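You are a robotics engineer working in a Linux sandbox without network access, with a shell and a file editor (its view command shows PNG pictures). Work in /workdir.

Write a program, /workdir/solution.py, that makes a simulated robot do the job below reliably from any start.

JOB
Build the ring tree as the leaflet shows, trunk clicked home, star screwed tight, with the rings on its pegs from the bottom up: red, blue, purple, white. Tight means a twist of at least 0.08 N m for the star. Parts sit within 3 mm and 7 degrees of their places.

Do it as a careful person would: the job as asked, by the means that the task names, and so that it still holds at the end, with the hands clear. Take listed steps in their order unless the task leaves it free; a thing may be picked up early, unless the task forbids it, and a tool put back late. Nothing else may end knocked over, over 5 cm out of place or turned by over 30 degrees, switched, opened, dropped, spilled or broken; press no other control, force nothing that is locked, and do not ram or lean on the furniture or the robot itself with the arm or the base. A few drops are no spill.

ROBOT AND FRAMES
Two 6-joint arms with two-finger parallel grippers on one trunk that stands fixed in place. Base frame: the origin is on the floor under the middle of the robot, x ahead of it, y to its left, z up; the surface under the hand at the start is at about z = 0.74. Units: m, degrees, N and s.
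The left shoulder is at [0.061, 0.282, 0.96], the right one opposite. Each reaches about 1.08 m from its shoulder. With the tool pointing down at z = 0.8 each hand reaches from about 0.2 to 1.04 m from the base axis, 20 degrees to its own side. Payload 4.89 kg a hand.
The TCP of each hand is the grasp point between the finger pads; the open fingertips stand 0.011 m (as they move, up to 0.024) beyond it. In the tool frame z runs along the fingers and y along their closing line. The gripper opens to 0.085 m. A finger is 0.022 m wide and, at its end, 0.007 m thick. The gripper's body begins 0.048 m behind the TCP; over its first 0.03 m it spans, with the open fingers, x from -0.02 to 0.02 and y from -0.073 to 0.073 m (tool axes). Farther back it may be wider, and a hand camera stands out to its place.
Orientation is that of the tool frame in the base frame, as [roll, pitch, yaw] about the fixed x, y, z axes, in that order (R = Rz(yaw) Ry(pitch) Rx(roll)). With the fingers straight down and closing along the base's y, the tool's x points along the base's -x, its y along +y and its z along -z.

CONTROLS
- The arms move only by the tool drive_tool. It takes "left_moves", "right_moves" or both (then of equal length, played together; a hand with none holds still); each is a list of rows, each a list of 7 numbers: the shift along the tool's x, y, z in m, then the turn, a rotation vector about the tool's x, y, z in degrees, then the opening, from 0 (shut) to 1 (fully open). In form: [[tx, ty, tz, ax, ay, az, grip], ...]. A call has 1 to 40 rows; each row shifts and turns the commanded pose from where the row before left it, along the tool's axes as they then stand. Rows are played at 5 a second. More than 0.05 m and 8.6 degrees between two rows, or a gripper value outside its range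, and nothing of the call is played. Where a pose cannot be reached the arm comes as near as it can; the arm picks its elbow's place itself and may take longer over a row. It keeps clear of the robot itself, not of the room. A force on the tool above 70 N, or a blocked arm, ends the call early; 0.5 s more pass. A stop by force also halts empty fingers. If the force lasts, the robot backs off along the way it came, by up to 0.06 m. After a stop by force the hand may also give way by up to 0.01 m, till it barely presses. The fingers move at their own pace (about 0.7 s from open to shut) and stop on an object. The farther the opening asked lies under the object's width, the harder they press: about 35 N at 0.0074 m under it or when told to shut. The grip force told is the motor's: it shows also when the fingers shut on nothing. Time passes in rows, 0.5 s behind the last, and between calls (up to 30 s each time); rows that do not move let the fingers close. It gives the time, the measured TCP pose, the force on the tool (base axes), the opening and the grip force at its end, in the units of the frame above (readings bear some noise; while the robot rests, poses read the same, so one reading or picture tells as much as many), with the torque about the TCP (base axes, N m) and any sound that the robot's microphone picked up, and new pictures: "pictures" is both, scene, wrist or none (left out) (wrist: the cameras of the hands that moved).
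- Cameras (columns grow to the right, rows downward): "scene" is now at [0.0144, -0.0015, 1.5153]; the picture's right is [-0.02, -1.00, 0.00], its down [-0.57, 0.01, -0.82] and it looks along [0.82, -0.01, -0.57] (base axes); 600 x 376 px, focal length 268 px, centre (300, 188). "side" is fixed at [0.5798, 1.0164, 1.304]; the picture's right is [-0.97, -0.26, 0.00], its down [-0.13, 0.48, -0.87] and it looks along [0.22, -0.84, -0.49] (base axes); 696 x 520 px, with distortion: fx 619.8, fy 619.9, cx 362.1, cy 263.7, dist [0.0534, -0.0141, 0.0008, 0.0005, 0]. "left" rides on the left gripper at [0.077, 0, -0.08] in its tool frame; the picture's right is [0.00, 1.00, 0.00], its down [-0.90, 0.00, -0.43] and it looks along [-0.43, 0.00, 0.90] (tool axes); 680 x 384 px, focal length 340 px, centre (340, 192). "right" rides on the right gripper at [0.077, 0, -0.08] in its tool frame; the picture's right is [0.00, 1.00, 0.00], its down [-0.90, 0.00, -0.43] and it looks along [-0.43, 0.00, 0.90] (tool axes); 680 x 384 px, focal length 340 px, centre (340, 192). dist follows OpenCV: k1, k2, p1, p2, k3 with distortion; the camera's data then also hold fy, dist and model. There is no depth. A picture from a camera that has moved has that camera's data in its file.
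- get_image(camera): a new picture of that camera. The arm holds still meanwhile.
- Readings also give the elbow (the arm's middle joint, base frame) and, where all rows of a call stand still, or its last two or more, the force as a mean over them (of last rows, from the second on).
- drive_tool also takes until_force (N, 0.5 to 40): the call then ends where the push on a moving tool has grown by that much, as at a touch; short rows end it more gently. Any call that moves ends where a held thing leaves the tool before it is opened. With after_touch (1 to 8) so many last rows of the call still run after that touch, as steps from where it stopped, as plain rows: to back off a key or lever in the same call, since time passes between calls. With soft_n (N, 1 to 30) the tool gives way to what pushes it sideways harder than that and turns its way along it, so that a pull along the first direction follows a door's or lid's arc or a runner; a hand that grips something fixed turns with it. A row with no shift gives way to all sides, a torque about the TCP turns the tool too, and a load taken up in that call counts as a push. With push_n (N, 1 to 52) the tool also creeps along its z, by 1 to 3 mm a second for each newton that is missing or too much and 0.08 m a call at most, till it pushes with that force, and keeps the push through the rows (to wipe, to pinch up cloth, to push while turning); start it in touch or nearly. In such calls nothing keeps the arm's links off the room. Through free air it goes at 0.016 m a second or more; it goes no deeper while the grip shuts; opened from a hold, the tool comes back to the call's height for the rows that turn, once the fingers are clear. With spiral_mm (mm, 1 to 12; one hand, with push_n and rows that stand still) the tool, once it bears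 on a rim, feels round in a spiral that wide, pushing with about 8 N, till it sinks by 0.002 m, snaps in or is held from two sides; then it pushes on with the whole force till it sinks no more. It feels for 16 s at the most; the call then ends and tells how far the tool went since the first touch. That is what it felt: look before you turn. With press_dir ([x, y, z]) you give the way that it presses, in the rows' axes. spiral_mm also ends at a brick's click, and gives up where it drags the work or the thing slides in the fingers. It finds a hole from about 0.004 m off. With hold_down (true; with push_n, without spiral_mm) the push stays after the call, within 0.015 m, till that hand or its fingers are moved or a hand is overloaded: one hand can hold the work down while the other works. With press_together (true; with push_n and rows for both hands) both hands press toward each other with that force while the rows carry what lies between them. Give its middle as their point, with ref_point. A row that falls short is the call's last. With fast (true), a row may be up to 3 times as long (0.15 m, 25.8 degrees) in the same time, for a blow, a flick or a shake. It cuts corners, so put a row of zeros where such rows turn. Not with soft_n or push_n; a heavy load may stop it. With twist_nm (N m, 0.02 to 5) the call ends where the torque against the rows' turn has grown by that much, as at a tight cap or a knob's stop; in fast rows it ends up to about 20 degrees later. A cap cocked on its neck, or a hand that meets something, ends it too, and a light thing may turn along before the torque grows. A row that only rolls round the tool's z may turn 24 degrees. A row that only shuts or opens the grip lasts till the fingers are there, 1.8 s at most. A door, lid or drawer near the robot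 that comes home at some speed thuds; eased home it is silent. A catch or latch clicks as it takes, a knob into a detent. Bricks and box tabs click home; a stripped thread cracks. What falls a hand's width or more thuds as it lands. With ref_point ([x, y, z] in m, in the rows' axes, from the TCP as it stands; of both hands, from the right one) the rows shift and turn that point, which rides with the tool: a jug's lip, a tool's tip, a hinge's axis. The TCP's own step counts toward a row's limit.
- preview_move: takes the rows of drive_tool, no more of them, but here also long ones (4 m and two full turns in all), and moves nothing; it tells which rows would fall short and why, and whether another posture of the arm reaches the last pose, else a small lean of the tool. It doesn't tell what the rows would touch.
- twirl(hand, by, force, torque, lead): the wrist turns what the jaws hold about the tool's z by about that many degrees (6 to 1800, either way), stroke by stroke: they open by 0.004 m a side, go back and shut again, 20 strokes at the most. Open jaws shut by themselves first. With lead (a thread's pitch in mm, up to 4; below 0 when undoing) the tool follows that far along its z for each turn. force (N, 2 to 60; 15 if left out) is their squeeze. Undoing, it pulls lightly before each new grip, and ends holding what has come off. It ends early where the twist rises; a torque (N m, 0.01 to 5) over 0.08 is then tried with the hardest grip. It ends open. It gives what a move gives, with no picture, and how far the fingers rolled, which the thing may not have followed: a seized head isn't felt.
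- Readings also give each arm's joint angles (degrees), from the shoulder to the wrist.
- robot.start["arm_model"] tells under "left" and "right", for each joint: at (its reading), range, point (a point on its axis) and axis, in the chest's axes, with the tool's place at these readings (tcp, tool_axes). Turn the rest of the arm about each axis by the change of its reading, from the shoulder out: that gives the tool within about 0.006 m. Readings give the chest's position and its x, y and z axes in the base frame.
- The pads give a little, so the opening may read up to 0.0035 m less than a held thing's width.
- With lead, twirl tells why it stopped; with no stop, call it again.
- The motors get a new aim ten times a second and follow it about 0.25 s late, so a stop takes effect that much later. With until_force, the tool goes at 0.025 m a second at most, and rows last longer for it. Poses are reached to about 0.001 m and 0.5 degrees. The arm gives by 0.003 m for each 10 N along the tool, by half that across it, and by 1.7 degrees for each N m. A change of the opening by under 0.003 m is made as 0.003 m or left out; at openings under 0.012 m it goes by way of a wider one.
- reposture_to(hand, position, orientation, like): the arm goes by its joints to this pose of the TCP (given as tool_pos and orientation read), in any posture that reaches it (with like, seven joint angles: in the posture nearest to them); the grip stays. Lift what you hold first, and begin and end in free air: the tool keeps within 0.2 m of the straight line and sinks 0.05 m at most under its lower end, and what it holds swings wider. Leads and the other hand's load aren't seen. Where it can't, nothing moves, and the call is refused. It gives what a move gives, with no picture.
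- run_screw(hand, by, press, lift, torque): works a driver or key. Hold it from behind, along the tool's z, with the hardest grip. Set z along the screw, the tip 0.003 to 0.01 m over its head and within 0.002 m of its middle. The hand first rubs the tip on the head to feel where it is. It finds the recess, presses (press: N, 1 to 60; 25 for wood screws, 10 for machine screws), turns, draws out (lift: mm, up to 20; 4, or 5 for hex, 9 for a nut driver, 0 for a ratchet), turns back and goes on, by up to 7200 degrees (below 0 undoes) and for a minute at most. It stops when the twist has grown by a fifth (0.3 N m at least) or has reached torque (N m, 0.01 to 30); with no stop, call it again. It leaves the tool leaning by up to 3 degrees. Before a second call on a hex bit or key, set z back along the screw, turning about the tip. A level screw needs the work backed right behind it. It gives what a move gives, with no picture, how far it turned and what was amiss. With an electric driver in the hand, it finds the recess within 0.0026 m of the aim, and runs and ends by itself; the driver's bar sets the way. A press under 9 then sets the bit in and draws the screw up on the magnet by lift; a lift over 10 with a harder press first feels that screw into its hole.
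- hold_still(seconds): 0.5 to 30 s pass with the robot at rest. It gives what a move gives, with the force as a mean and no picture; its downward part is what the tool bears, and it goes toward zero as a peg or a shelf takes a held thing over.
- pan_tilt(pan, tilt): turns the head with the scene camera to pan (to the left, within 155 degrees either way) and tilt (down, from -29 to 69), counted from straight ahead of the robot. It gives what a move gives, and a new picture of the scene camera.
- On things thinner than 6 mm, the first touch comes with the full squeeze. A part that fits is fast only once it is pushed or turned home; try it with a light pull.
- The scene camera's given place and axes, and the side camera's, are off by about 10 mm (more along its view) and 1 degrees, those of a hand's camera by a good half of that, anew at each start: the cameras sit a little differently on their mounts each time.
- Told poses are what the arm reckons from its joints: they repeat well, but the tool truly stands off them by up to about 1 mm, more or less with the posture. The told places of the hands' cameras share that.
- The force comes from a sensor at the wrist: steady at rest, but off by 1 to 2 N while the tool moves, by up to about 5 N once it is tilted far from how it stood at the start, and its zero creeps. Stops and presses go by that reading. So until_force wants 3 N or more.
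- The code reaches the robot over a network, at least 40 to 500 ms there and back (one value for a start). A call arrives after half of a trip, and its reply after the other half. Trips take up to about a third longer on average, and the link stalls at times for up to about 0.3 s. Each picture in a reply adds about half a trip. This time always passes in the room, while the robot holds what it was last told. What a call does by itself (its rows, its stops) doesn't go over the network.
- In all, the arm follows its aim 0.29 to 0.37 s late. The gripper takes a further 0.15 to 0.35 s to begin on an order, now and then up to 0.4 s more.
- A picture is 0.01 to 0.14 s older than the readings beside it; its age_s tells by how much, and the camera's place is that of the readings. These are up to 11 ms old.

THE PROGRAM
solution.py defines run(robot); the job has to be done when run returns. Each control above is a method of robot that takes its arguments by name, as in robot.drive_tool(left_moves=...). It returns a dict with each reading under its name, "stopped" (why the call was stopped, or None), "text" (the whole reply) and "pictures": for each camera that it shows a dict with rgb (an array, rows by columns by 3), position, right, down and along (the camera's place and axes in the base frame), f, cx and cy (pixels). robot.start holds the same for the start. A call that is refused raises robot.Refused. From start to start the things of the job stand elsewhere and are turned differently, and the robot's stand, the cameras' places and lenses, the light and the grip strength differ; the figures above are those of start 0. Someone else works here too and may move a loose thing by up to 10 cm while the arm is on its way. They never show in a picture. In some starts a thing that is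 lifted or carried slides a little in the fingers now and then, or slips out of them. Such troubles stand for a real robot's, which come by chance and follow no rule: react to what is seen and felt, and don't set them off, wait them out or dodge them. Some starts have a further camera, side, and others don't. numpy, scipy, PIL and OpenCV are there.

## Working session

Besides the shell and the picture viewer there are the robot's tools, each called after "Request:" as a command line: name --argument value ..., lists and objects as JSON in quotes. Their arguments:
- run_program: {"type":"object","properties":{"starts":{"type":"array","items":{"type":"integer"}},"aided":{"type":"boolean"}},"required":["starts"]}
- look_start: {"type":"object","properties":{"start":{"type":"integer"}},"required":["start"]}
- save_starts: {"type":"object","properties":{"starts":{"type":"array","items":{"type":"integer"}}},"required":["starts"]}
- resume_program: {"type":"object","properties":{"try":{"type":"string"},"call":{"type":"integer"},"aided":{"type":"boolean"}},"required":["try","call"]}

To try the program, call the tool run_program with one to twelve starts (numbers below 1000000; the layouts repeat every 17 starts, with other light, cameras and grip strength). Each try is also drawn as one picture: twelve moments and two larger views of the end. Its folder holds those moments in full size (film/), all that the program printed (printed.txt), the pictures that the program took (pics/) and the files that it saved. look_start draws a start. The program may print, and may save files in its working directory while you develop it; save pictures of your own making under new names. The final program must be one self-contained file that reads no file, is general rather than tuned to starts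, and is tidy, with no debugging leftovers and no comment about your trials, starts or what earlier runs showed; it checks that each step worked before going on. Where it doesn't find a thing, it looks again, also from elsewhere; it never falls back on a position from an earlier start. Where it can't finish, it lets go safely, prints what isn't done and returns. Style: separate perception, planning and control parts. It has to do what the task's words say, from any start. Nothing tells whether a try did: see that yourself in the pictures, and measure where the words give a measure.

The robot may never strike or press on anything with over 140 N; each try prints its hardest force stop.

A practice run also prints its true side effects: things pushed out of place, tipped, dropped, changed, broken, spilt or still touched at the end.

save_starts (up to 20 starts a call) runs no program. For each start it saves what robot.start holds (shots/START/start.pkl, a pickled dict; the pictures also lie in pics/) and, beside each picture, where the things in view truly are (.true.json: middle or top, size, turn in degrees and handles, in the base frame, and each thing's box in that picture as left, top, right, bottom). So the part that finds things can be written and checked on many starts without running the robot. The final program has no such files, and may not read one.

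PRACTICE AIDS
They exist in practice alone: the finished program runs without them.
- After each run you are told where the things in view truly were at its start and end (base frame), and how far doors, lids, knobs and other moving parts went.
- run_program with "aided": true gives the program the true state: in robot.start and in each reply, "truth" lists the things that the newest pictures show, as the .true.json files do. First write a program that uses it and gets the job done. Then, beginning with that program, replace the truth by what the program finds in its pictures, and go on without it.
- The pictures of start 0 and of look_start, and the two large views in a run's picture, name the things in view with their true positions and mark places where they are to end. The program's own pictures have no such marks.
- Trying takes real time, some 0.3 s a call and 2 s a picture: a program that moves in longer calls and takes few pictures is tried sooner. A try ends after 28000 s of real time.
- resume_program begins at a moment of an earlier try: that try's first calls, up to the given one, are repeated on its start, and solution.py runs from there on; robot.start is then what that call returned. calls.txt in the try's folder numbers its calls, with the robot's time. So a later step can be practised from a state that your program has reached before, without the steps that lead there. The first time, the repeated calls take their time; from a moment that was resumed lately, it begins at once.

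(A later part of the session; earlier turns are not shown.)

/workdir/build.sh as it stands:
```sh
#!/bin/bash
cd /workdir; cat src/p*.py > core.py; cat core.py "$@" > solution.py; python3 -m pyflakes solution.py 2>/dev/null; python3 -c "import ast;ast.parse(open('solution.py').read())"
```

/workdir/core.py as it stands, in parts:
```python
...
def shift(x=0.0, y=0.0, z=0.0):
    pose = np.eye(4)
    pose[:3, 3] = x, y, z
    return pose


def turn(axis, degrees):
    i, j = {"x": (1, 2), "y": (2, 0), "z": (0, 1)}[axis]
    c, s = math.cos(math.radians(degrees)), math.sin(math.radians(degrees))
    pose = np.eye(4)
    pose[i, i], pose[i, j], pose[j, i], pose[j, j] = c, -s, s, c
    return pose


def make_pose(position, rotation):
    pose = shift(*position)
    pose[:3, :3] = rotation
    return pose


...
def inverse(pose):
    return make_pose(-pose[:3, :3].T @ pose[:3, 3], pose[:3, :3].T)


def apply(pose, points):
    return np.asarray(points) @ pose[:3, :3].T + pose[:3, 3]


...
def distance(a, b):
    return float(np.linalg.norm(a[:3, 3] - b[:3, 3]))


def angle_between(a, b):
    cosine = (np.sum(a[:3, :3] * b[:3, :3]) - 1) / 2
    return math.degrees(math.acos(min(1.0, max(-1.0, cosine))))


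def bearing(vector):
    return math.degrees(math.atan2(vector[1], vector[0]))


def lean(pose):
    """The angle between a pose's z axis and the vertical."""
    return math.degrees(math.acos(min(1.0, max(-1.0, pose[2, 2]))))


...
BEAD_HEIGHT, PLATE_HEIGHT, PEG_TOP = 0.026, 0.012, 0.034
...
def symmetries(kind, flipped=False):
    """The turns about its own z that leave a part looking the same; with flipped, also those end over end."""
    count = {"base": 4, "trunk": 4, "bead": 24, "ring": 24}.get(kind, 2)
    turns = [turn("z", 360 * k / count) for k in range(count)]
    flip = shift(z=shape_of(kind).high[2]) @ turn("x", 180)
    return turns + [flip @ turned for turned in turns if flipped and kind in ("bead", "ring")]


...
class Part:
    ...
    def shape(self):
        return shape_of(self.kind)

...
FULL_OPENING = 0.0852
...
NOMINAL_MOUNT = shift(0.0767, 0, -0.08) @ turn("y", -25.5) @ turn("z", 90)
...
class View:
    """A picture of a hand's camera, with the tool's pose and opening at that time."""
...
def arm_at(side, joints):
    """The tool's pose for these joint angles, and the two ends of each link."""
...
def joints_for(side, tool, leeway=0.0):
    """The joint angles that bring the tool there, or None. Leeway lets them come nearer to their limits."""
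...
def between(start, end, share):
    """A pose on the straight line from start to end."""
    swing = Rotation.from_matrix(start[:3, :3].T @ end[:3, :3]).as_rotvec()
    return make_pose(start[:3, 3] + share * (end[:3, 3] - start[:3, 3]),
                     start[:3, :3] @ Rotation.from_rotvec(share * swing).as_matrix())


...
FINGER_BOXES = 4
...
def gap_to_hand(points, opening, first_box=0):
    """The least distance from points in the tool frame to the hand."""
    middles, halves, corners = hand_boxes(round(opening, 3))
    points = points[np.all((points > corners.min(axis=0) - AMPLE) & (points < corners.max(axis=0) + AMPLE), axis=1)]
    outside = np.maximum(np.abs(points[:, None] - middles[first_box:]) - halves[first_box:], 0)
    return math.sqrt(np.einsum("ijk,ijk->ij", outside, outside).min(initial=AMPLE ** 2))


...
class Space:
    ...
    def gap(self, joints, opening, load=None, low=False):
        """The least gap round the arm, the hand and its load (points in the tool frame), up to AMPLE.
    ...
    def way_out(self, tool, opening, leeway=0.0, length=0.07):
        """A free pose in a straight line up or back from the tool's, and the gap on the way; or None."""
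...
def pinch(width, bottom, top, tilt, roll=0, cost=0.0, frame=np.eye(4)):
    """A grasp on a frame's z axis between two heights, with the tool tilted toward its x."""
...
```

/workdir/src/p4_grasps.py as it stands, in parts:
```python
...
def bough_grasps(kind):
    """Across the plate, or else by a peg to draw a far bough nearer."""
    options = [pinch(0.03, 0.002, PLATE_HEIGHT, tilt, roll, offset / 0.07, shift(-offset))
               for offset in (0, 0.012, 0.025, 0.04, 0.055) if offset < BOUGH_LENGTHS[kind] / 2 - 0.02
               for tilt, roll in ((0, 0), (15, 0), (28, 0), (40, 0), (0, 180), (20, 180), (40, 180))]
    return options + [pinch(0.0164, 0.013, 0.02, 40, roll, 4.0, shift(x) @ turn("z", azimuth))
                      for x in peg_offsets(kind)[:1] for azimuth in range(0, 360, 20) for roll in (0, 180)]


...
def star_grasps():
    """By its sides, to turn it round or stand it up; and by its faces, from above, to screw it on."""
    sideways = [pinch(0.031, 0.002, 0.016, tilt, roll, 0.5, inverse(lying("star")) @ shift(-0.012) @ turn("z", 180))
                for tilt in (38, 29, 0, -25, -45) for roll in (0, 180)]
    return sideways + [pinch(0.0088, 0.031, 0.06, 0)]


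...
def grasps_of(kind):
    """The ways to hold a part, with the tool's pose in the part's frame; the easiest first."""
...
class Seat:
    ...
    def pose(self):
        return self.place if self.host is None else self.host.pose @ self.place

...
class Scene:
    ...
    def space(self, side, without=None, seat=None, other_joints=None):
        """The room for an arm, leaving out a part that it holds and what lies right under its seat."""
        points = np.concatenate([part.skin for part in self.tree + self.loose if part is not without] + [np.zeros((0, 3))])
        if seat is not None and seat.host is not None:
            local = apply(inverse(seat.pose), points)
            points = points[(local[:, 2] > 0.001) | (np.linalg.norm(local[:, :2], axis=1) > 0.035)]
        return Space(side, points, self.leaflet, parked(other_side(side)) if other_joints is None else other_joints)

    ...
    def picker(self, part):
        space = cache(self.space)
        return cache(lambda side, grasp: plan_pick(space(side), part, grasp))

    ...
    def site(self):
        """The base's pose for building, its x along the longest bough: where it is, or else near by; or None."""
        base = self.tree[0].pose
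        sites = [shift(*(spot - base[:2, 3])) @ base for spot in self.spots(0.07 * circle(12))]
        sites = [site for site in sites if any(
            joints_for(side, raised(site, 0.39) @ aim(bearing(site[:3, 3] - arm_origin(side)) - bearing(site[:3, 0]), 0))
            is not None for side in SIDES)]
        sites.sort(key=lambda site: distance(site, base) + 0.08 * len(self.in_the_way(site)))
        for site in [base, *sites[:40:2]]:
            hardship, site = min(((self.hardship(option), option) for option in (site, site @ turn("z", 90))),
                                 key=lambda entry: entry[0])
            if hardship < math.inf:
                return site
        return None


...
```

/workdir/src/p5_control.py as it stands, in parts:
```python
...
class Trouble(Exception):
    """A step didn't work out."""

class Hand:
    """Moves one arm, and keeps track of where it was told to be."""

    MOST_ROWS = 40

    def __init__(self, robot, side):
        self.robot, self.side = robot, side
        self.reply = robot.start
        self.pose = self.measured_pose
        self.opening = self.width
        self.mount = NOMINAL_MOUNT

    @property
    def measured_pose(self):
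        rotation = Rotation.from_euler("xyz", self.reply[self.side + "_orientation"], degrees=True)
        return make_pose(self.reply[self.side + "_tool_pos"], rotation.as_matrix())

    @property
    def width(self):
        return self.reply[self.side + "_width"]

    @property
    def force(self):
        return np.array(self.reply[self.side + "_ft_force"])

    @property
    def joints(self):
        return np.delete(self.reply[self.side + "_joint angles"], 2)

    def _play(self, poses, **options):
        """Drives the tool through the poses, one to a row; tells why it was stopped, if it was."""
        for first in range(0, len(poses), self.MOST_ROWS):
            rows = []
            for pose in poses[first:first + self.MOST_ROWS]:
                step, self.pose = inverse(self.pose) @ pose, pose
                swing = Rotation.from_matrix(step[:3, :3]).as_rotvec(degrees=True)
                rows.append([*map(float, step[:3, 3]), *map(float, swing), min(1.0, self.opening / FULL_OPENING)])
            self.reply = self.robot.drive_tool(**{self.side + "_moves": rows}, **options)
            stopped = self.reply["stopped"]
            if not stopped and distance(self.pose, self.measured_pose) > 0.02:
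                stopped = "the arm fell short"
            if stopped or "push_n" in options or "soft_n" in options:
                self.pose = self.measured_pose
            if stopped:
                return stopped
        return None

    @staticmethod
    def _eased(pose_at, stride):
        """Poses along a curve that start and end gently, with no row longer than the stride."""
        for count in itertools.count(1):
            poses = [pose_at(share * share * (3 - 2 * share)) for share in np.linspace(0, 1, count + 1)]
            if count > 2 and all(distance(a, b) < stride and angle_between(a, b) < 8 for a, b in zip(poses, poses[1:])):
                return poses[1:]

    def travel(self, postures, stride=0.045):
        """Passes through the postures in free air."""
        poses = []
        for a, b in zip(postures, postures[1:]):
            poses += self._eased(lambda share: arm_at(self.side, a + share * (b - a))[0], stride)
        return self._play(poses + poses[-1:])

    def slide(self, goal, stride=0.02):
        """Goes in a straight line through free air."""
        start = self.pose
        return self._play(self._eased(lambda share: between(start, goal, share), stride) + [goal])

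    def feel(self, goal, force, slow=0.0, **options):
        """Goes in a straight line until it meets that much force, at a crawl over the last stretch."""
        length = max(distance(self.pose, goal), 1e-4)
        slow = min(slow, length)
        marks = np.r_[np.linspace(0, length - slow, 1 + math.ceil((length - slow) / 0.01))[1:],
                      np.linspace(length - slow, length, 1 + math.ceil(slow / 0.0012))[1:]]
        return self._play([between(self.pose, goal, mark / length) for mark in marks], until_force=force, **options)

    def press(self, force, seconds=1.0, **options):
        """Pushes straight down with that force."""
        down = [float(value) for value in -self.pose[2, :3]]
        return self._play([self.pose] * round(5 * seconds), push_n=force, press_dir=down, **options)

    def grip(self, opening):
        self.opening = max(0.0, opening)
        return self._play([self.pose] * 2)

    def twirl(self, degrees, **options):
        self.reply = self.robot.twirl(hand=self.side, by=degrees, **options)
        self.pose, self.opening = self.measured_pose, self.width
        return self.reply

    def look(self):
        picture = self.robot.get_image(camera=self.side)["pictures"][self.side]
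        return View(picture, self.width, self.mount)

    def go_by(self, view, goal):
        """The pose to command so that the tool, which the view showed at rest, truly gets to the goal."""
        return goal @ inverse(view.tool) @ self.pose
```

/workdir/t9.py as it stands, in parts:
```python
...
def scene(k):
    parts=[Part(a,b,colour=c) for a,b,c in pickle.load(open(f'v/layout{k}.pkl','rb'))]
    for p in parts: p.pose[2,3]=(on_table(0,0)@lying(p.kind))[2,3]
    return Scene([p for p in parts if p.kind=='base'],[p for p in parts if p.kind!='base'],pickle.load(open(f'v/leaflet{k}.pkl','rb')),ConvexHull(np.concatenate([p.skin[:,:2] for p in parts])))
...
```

```bash
cd /workdir; sed -i 's/for tilt in (38, 29, 0, -25, -45)/for tilt in (48, 38, 25, 0, -25, -45)/; s/raised(site, 0.39)/raised(site, 0.415)/' src/p4_grasps.py; ./build.sh; cat > t12.py <<'E'
from t9 import *
P=scene(9); b=[p for p in P.loose if p.kind=='longest bough'][0]; print(b.pose[:3,3], bearing(b.pose[:3,0]), P.leaflet[:3,3])
sp=P.space('left')
for g in grasps_of(b.kind):
    for tw in symmetries(b.kind):
        t=b.pose@tw@g.pose; j=joints_for('left',t,20)
        if j is not None:
            print(g.width,t[:3,3].round(3),round(bearing(t[:3,2])),round(180-lean(t)),j.round(0),round(sp.gap(j,g.opening,low=True),4), sp.way_out(t,g.opening) is not None)
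print(len([g for g in grasps_of(b.kind) if g.width<.02]))
E
python3 t12.py
```

```text
[1.0159 0.5235 0.74  ] 85.85693767332857 [1.0486 0.142  0.74  ]
0.0164 [1.007 0.434 0.779] -74 40 [-19.  82.  16.  95.  50. -94.] 0.0029 False
0.0164 [1.004 0.433 0.779] -54 40 [-18.  70.  44. 129.  52. -67.] 0.0023 False
0.0164 [1.002 0.43  0.779] -34 40 [-16.  67.  56. 151.  60. -43.] 0.0025 False
0.0164 [1.001 0.428 0.779] -14 40 [-13.  65.  62. 163.  73. -21.] 0.0026 False
0.0164 [1.001 0.425 0.779] 6 40 [ -9.  65.  62. 167.  88.  -2.] 0.0025 False
0.0164 [1.001 0.422 0.779] 26 40 [ -5.  67.  58. 163. 103.  16.] 0.0023 False
0.0164 [1.003 0.42  0.779] 46 40 [ -2.  71.  48. 150. 117.  37.] 0.0023 False
0.0164 [1.005 0.418 0.779] 66 40 [  1.  78.  30. 126. 126.  60.] -0.0055 False
0.0164 [1.016 0.626 0.779] -34 40 [-28.  75.  37. 133.  55. -56.] -0.0084 False
0.0164 [1.015 0.623 0.779] -14 40 [-26.  71.  48. 152.  66. -33.] 0.0025 False
0.0164 [1.015 0.62  0.779] 6 40 [-22.  70.  52. 161.  79. -13.] 0.0026 False
0.0164 [1.015 0.618 0.779] 26 40 [-18.  71.  50. 161.  95.   6.] 0.0024 False
0.0164 [1.017 0.615 0.779] 46 40 [-15.  74.  42. 152. 109.  25.] 0.0023 False
0.0164 [1.02  0.614 0.779] 66 40 [-12.  81.  24. 132. 121.  46.] 0.0028 False
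0.0164 [1.007 0.434 0.779] -74 40 [-19.  82.  16.  95.  50.  86.] 0.0029 False
0.0164 [1.004 0.433 0.779] -54 40 [-18.  70.  44. 129.  52. 113.] 0.0023 False
0.0164 [1.002 0.43  0.779] -34 40 [-16.  67.  56. 151.  60. 137.] 0.0025 False
0.0164 [1.001 0.428 0.779] -14 40 [-13.  65.  62. 163.  73. 159.] 0.0026 False
0.0164 [1.001 0.425 0.779] 6 40 [ -9.  65.  62. 167.  88. 178.] 0.0025 False
0.0164 [1.001 0.422 0.779] 26 40 [  -5.   67.   58.  163.  103. -164.] 0.0023 False
0.0164 [1.003 0.42  0.779] 46 40 [  -2.   71.   48.  150.  117. -143.] 0.0023 False
0.0164 [1.005 0.418 0.779] 66 40 [   1.   78.   30.  126.  126. -120.] -0.0055 False
0.0164 [1.016 0.626 0.779] -34 40 [-28.  75.  37. 133.  55. 124.] -0.0084 False
0.0164 [1.015 0.623 0.779] -14 40 [-26.  71.  48. 152.  66. 147.] 0.0025 False
0.0164 [1.015 0.62  0.779] 6 40 [-22.  70.  52. 161.  79. 167.] 0.0026 False
0.0164 [1.015 0.618 0.779] 26 40 [ -18.   71.   50.  161.   95. -174.] 0.0024 False
0.0164 [1.017 0.615 0.779] 46 40 [ -15.   74.   42.  152.  109. -155.] 0.0023 False
0.0164 [1.02  0.614 0.779] 66 40 [ -12.   81.   24.  132.  121. -134.] 0.0028 False
36
```

```bash
cd /workdir; cat > t12.py <<'E'
from t9 import *
P=scene(9); b=[p for p in P.loose if p.kind=='longest bough'][0]
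sp=P.space('left'); skin=b.shape.skin
for off in (-0.08,-0.055,-0.025,0,0.025,0.055,0.075):
  for tilt,roll in ((28,0),(40,0),(40,180),(50,180),(58,180)):
    g=pinch(0.03,0.002,PLATE_HEIGHT,tilt,roll,0,shift(-off))
    for tw in symmetries(b.kind):
        t=b.pose@tw@g.pose; j=joints_for('left',t,8)
        if j is not None:
            print(off,tilt,roll,t[:3,3].round(3),round(bearing(t[:3,2])),j.round(0),round(gap_to_hand(apply(inverse(g.pose), skin), g.opening, FINGER_BOXES),4),round(sp.gap(j,g.opening,low=True),4), sp.way_out(t,g.opening) is not None)
E
python3 t12.py
```

```text
(no output)
```

```bash
cd /workdir; python3 - <<'E'
p='src/p4_grasps.py'; s=open(p).read()
s=s.replace('''    return options + [pinch(0.0164, 0.013, 0.02, 40, roll, 4.0, shift(x) @ turn("z", azimuth))
                      for x in peg_offsets(kind)[:1] for azimuth in range(0, 360, 20) for roll in (0, 180)]''','''    return options + [pinch(0.0164, 0.0115, 0.019, 40, roll, 4 + abs(swing) / 40, shift(x) @ turn("z", 90 + swing))
                      for x in peg_offsets(kind) for swing in (0, -20, 20, -40, 40) for roll in (0, 180)]''')
s=s.replace("        space = cache(self.space)\n","        space = cache(lambda side: self.space(side, part))\n")
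open(p,'w').write(s)

p='src/p5_control.py'; s=open(p).read()
a=s.index("class Hand:")
s=s[:a]+'''class Hand:
    """Moves one arm, and keeps track of where it was told to be."""

    MOST_ROWS = 40

    def __init__(self, robot, side):
        self.robot, self.side = robot, side
        self.reply = robot.start
        self.mount = NOMINAL_MOUNT
        self.reading_error = np.zeros(3)
        self.pose = self.measured_pose
        self.opening = self.width

    @property
    def measured_pose(self):
        rotation = Rotation.from_euler("xyz", self.reply[self.side + "_orientation"], degrees=True)
        return make_pose(self.reply[self.side + "_tool_pos"] - self.reading_error, rotation.as_matrix())

    @property
    def height(self):
        return self.measured_pose[2, 3]

    @property
    def width(self):
        return self.reply[self.side + "_width"]

    @property
    def force(self):
        return np.array(self.reply[self.side + "_ft_force"])

    @property
    def torque(self):
        return np.array(self.reply[self.side + "_ft_torque"])

    @property
    def joints(self):
        return np.delete(self.reply[self.side + "_joint angles"], 2)

    @property
    def heard(self):
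        return self.reply.get("heard") or ""

    def play(self, poses, **options):
        """Drives the tool through the poses, one to a row; tells why it was stopped, if it was."""
        for first in range(0, len(poses), self.MOST_ROWS):
            rows, pose = [], self.pose
            for following in poses[first:first + self.MOST_ROWS]:
                step, pose = inverse(pose) @ following, following
                swing = Rotation.from_matrix(step[:3, :3]).as_rotvec(degrees=True)
                rows.append([*map(float, step[:3, 3]), *map(float, swing), min(1.0, self.opening / FULL_OPENING)])
            self.reply = self.robot.drive_tool(**{self.side + "_moves": rows}, **options)
            stopped, self.pose = self.reply["stopped"], pose
            if "push_n" in options:
                self.pose = self.measured_pose
            elif stopped or distance(pose, self.measured_pose) > 0.02:
                stopped, self.pose = stopped or "the arm fell short", self.measured_pose
            if stopped:
                return stopped
        return None

    @staticmethod
    def _eased(pose_at, stride):
        """Poses along a curve that start and end gently, with no row longer than the stride."""
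        for count in itertools.count(3):
            poses = [pose_at(share * share * (3 - 2 * share)) for share in np.linspace(0, 1, count + 1)]
            if all(distance(a, b) < stride and angle_between(a, b) < 8 for a, b in zip(poses, poses[1:])):
                return poses[1:]

    def _sweep(self, poses):
        stopped = self.play(poses + poses[-1:])
        if stopped:
            raise Trouble(f"a move of the {self.side} hand was stopped: {stopped}")

    def travel(self, postures, stride):
        """Passes through the postures in free air."""
        poses = []
        for a, b in zip(postures, postures[1:]):
            poses += self._eased(lambda share: arm_at(self.side, a + share * (b - a))[0], stride)
        self._sweep(poses)

    def slide(self, goal, stride=0.02):
        """Goes in a straight line through free air."""
        self._sweep(self._eased(lambda share: between(self.pose, goal, share), stride))

    def feel(self, goal, force, crawl=0.0):
        """Goes in a straight line, the last stretch at a crawl; tells whether it met that much force."""
        length = max(distance(self.pose, goal), angle_between(self.pose, goal) / 400, 1e-4)
        crawl = min(crawl, length)
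        marks = np.r_[np.linspace(0, length - crawl, 1 + math.ceil((length - crawl) / 0.01))[1:],
                      np.linspace(length - crawl, length, 1 + math.ceil(crawl / 0.0012))[1:]]
        return bool(self.play([between(self.pose, goal, mark / length) for mark in marks], until_force=force))

    def press(self, force, seconds, **options):
        """Pushes straight down with that force."""
        down = [float(value) for value in -self.pose[2, :3]]
        self.play([self.pose] * round(5 * seconds), push_n=force, press_dir=down, **options)

    def spin(self, centre, degrees, stride, **options):
        """Turns the tool clockwise round a vertical axis; tells why it was stopped, if it was."""
        angles = np.linspace(0, degrees, 1 + math.ceil(abs(degrees) / stride))[1:]
        return self.play([shift(*centre) @ turn("z", -angle) @ shift(*-centre) @ self.pose for angle in angles], **options)

    def grip(self, opening):
        self.opening = max(0.0, opening)
        self.play([self.pose] * 2)

    def look(self):
        """Takes a picture. The camera's place tells the tool's pose more steadily than the readings do."""
        view = View(self.robot.get_image(camera=self.side)["pictures"][self.side], self.width, self.mount)
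        self.reading_error = self.reply[self.side + "_tool_pos"] - view.tool[:3, 3]
        self.pose = view.tool
        return view
'''
open(p,'w').write(s)
E
./build.sh; python3 t9.py 9 0
```

```text
9 [0.658 0.219] [0.658 0.219] t 5
   20 t6 trunk:r45/0.7 . longe:l40/4.7 . . . . . . . . . . . . . . . . star:l99/4.6>[ 0.72 -0.12] star:r61/2.8>[ 0.71 -0.09] star:l0/0.1
0 [0.78  0.179] [0.78  0.179] t 3
   25 PRE star:l144/5.5>[0.69 0.49] t11 trunk:r45/0.6 . . . . . long :l0/2.3>[0.74 0.41] . . ring:l28/1.4 . . . . . . . . . . star:l61/2.5>[0.69 0.52] star:l0/0.1
```

```bash
cd /workdir && ls && wc -l src/*.py dev_*.py && cat src/p1_geometry.py
```

```text
build.sh
cal_left.pkl
cal_left2.pkl
core.py
dbg.py
dev_e1.py
dev_log.py
dev_survey.py
geo0.pkl
lib0.py
m1.py
m2.py
m3.py
m4.py
meas.py
montage.py
mounts0.pkl
pics
runs
shots
show.py
solution.py
src
start0
t1.py
t10.py
t11.py
t12.py
t2.py
t3.py
t4.py
t5.py
t6.py
t7.py
t8.py
t9.py
v
  301 src/p1_geometry.py
  598 src/p2_perception.py
  245 src/p3_planning.py
  358 src/p4_grasps.py
  122 src/p5_control.py
  219 src/p6_job.py
   41 dev_e1.py
   61 dev_log.py
   19 dev_survey.py
 1964 total
"""Builds the ring tree with two arms.

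Parts of this file:
  1. Geometry and the shapes of the kit and of the hand.
  2. Perception: fits those shapes to the pictures of the hands' cameras.
  3. Planning: reach, clearance, grasps and paths.
  4. Control: the arms' moves.
  5. The job, step by step as on the leaflet.

Lengths are in metres, angles in degrees, poses are 4 x 4 matrices in the base frame.
"""
import heapq
import itertools
import math
from dataclasses import dataclass, field, replace
from functools import cache, cached_property

import cv2
import numpy as np
from scipy.optimize import least_squares, linear_sum_assignment
from scipy.spatial import ConvexHull, cKDTree
from scipy.spatial.transform import Rotation

# ======================================================================================
# 1. Geometry and shapes
# ======================================================================================

UP = np.array([0.0, 0.0, 1.0])
TABLE_Z = 0.74
ROOM_Y = (-0.56, 0.85)
LEAFLET_WIDTH, LEAFLET_LEAN = 0.42, 20.0


def shift(x=0.0, y=0.0, z=0.0):
    pose = np.eye(4)
    pose[:3, 3] = x, y, z
    return pose


def turn(axis, degrees):
    i, j = {"x": (1, 2), "y": (2, 0), "z": (0, 1)}[axis]
    c, s = math.cos(math.radians(degrees)), math.sin(math.radians(degrees))
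    pose = np.eye(4)
    pose[i, i], pose[i, j], pose[j, i], pose[j, j] = c, -s, s, c
    return pose


def make_pose(position, rotation):
    pose = shift(*position)
    pose[:3, :3] = rotation
    return pose


def twist(step):
    """The pose for a shift (step[:3]) and a rotation vector in radians (step[3:])."""
    return make_pose(step[:3], Rotation.from_rotvec(step[3:]).as_matrix())


def inverse(pose):
    return make_pose(-pose[:3, :3].T @ pose[:3, 3], pose[:3, :3].T)


def apply(pose, points):
    return np.asarray(points) @ pose[:3, :3].T + pose[:3, 3]


def unit(vector):
    return vector / np.linalg.norm(vector)


def raised(pose, height):
    return shift(z=height) @ pose


def distance(a, b):
    return float(np.linalg.norm(a[:3, 3] - b[:3, 3]))


def angle_between(a, b):
    cosine = (np.sum(a[:3, :3] * b[:3, :3]) - 1) / 2
    return math.degrees(math.acos(min(1.0, max(-1.0, cosine))))


def bearing(vector):
    return math.degrees(math.atan2(vector[1], vector[0]))


def lean(pose):
    """The angle between a pose's z axis and the vertical."""
    return math.degrees(math.acos(min(1.0, max(-1.0, pose[2, 2]))))


def aim(azimuth, tilt, roll=0.0):
    """A tool that points down, tilted toward the azimuth; with roll 0 its camera is on the low side."""
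    return turn("z", azimuth) @ turn("y", 180 - tilt) @ turn("z", roll)


def thinned(points, spacing):
    """One of the points for each cell of a grid."""
    cells = np.round(points / spacing).astype(np.int64) @ (1 << 40, 1 << 20, 1)
    return points[np.unique(cells, return_index=True)[1]]


class Shape:
    """A surface made of lofts: triangles for what it hides, edge samples for its outline."""

    def __init__(self, *lofts):
        triangles, paints, edges, skin = [], [], [], []
        for rings, band_paints in lofts:
            rings = np.array(rings)
            following = np.roll(rings, -1, axis=1)
            normals = np.cross(following[1:] - rings[:-1], rings[1:] - following[:-1])
            normals /= np.linalg.norm(normals, axis=2, keepdims=True)
            closed = np.allclose(rings[0], rings[-1])
            for i, j in np.ndindex(normals.shape[:2]):
                a, b, c, d = rings[i, j], following[i, j], following[i + 1, j], rings[i + 1, j]
                for triangle in ((a, b, c), (a, c, d)):
                    if np.linalg.norm(np.cross(triangle[1] - a, triangle[2] - a)) > 1e-10:
                        triangles.append(triangle)
                        paints.append(band_paints[i])
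                for near, far in zip(self._across(a, d, b, c), self._across(b, c, a, d)):
                    skin += list(self._across(near, far, near, far))
                edges += [(p, d - a, normals[i, j - 1], normals[i, j], False) for p in self._along(a, d)]
                if i > 0 or closed:
                    seam = band_paints[i - 1] != band_paints[i]
                    edges += [(p, b - a, normals[i - 1, j], normals[i, j], seam) for p in self._along(a, b)]
        self.triangles, self.paints = np.array(triangles), np.array(paints)
        self.points, tangents, self.normal_a, self.normal_b, seams = map(np.array, zip(*edges))
        self.tangents = tangents / np.linalg.norm(tangents, axis=1, keepdims=True)
        self.creases = seams | (np.sum(self.normal_a * self.normal_b, axis=1) < 0.5)
        skin = np.array(skin)
        self.skin = thinned(skin, 0.004)
        self.low, self.high = skin.min(axis=0), skin.max(axis=0)

    @staticmethod
    def _along(a, b):
        length = np.linalg.norm(b - a)
        count = max(1, round(length / 0.003)) if length > 0.0012 else 0
        return [a + (b - a) * (k + 0.5) / count for k in range(count)]

    @staticmethod
    def _across(a, b, c, d):
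        """Points from a to b, as many as the longer of the edges ab and cd needs."""
        return np.linspace(a, b, 1 + math.ceil(max(np.linalg.norm(b - a), np.linalg.norm(d - c)) / 0.005))


def circle(sides):
    angles = np.arange(sides) * 2 * math.pi / sides
    return np.c_[np.cos(angles), np.sin(angles)]


SQUARE = np.array([(1.0, -1.0), (1.0, 1.0), (-1.0, 1.0), (-1.0, -1.0)])


def loft(section, profile, paint, pose=np.eye(4)):
    """Scales a section to each (size, height) of the profile; paint is one name, or one for each band."""
    rings = [apply(pose, np.c_[section * size, np.full(len(section), height)]) for size, height in profile]
    return rings, [paint] * (len(profile) - 1) if isinstance(paint, str) else paint


def cuboid(low, high, paint):
    middle, half = (np.array(high) + low) / 2, (np.array(high) - low) / 2
    profile = [(0, -half[2]), (1, -half[2]), (1, half[2]), (0, half[2])]
    return loft(SQUARE * half[:2], profile, paint, shift(*middle))


# The kit. Each part's origin is the middle of its underside, with z along the trunk.
SOCKET_FLOOR, SOCKET_TOP = 0.018, 0.050
TRUNK_LENGTH, STUD_LENGTH = 0.222, 0.012
BEAD_HEIGHT, PLATE_HEIGHT, PEG_TOP = 0.026, 0.012, 0.034
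PEG_INSET = 0.022
BOUGH_LENGTHS = {"longest bough": 0.24, "long bough": 0.20, "medium bough": 0.16, "short bough": 0.12,
                 "top bough": 0.072}
RING_COLOURS = ("red", "blue", "purple", "white")
STAR_MIDDLE = 0.0384


def peg_offsets(kind):
    reach = BOUGH_LENGTHS[kind] / 2 - PEG_INSET
    return () if kind == "top bough" else (reach, -reach)


def bough_shape(kind):
    end, half, hole, top = BOUGH_LENGTHS[kind] / 2, 0.015, 0.0077, PLATE_HEIGHT - 0.0005
    rim = np.array([(end - 0.012, -half), (end, 0), (end - 0.012, half)])
    bore = np.array([(hole, -hole), (hole, 0), (hole, hole)])
    rings = [np.c_[np.vstack([side, -side]), np.full(6, height)]
             for side, height in ((bore, 0), (rim, 0), (rim, top), (bore, top), (bore, 0))]
    peg = [(0, top), (0.0082, top), (0.0081, 0.019), (0.003, PEG_TOP - 0.0005), (0, PEG_TOP - 0.0005)]
    return Shape((rings, ["green"] * 4), *[loft(circle(20), peg, "gold", shift(x)) for x in peg_offsets(kind)])


def star_shape():
    section = (circle(10) * np.tile([0.0265, 0.0122], 5)[:, None]) @ turn("z", 90)[:2, :2].T
    plate = [(0, -0.0044), (1, -0.0044), (1, 0.0044), (0, 0.0044)]
    hub = [(0, 0), (0.0135, 0), (0.0135, 0.0141), (0.004, 0.028), (0, 0.028)]
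    return Shape(loft(circle(28), hub, "gold"), loft(section, plate, "gold", shift(z=STAR_MIDDLE) @ turn("x", 90)))


@cache
def shape_of(kind):
    if kind == "base":
        disc = [(0, 0), (0.0697, 0), (0.0697, 0.0157), (0.0677, 0.0177), (0, 0.0177)]
        block = [(0, 0.0177), (0.024, 0.0177), (0.024, 0.0493), (0.009, 0.0493), (0.0075, 0.048),
                 (0.0075, SOCKET_FLOOR), (0, SOCKET_FLOOR)]
        return Shape(loft(circle(64), disc, "brown"), loft(SQUARE, block, ["red"] * 4 + ["plain"] * 2))
    if kind == "trunk":
        top = TRUNK_LENGTH
        wood = [(0, 0), (0.0055, 0), (0.007, 0.0015), (0.007, top - 0.0015), (0.0055, top), (0, top)]
        stud = [(0, top), (0.0027, top), (0.0027, top + STUD_LENGTH), (0, top + STUD_LENGTH)]
        return Shape(loft(SQUARE, wood, "wood"), loft(circle(12), stud, "plain"))
    if kind == "bead":
        profile = [(0.0104, 0), (0.016, 0), (0.016, 0.0257), (0.0104, BEAD_HEIGHT), (0.0104, 0)]
        return Shape(loft(circle(32), profile, "wood"))
    if kind == "ring":
        profile = [(0.0096, 0), (0.0117, 0), (0.0117, 0.0085), (0.0111, 0.01), (0.0096, 0.0097), (0.0096, 0)]
        return Shape(loft(circle(32), profile, ["gold", "band", "gold", "gold", "gold"]))
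    return star_shape() if kind == "star" else bough_shape(kind)


@cache
def symmetries(kind, flipped=False):
    """The turns about its own z that leave a part looking the same; with flipped, also those end over end."""
    count = {"base": 4, "trunk": 4, "bead": 24, "ring": 24}.get(kind, 2)
    turns = [turn("z", 360 * k / count) for k in range(count)]
    flip = shift(z=shape_of(kind).high[2]) @ turn("x", 180)
    return turns + [flip @ turned for turned in turns if flipped and kind in ("bead", "ring")]


def lying(kind):
    """How a loose part rests on the table, from a frame on the table under its middle."""
    if kind == "trunk":
        return shift(-TRUNK_LENGTH / 2, 0, 0.007) @ turn("y", 90)
    if kind == "star":
        return shift(-0.03, 0, 0.0149) @ turn("y", 98.7) @ turn("z", 90)
    return np.eye(4)


def on_table(x, y, yaw=0.0):
    return shift(x, y, TABLE_Z) @ turn("z", yaw)


@dataclass(eq=False)
class Part:
    kind: str
    pose: np.ndarray
    score: float = 0.0
    colour_votes: np.ndarray = field(default_factory=lambda: np.zeros(len(RING_COLOURS)))
    colour: str = ""

    @property
    def name(self):
        return f"{self.colour} {self.kind}".strip()

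    @property
    def shape(self):
        return shape_of(self.kind)

    @property
    def middle(self):
        return apply(self.pose, (self.shape.low + self.shape.high) / 2)

    @property
    def skin(self):
        return apply(self.pose, self.shape.skin)


# The hand, in the tool frame.
FULL_OPENING = 0.0852
PAD_HALF_WIDTH, PAD_THICKNESS, PAD_LENGTH = 0.011, 0.007, 0.0375
NOMINAL_MOUNT = shift(0.0767, 0, -0.08) @ turn("y", -25.5) @ turn("z", 90)


def fingertip(opening):
    """How far the fingertips stand beyond the TCP; they swing on links 0.0571 long."""
    return 0.0245 - 0.0571 + math.sqrt(0.0571 ** 2 - (opening / 2 - 0.006) ** 2)


def finger_boxes(opening):
    """The pads first, then the finger backs and links, each as (low corner, high corner)."""
    inner, tip = opening / 2, fingertip(opening)
    one_side = [((-PAD_HALF_WIDTH, inner, tip - PAD_LENGTH), (PAD_HALF_WIDTH, inner + PAD_THICKNESS, tip)),
                ((-0.008, inner + PAD_THICKNESS, tip - PAD_LENGTH), (0.008, inner + 0.014, tip - 0.006)),
                ((-0.018, inner, tip - 0.055), (0.018, inner + 0.033, tip - PAD_LENGTH)),
                ((-0.018, min(inner, 0.02), -0.095), (0.018, 0.064 + opening / 8, tip - 0.055))]
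    boxes = []
    for low, high in one_side:
        boxes += [(low, high), ((low[0], -high[1], low[2]), (high[0], -low[1], high[2]))]
    return boxes


BODY_BOXES = [((-0.02, -0.042, -0.10), (0.02, 0.042, -0.048)),
              ((-0.056, -0.018, -0.122), (-0.028, 0.018, -0.083)),
              ((0.036, -0.006, -0.126), (0.07, 0.006, -0.098)),
              ((0.065, -0.014, -0.115), (0.094, 0.014, -0.080)),
              ((0.09, -0.014, -0.11), (0.101, 0.014, -0.092))]


@cache
def hand_shape(opening):
    return Shape(*[cuboid(low, high, "hand") for low, high in finger_boxes(opening) + BODY_BOXES[:1]])
```

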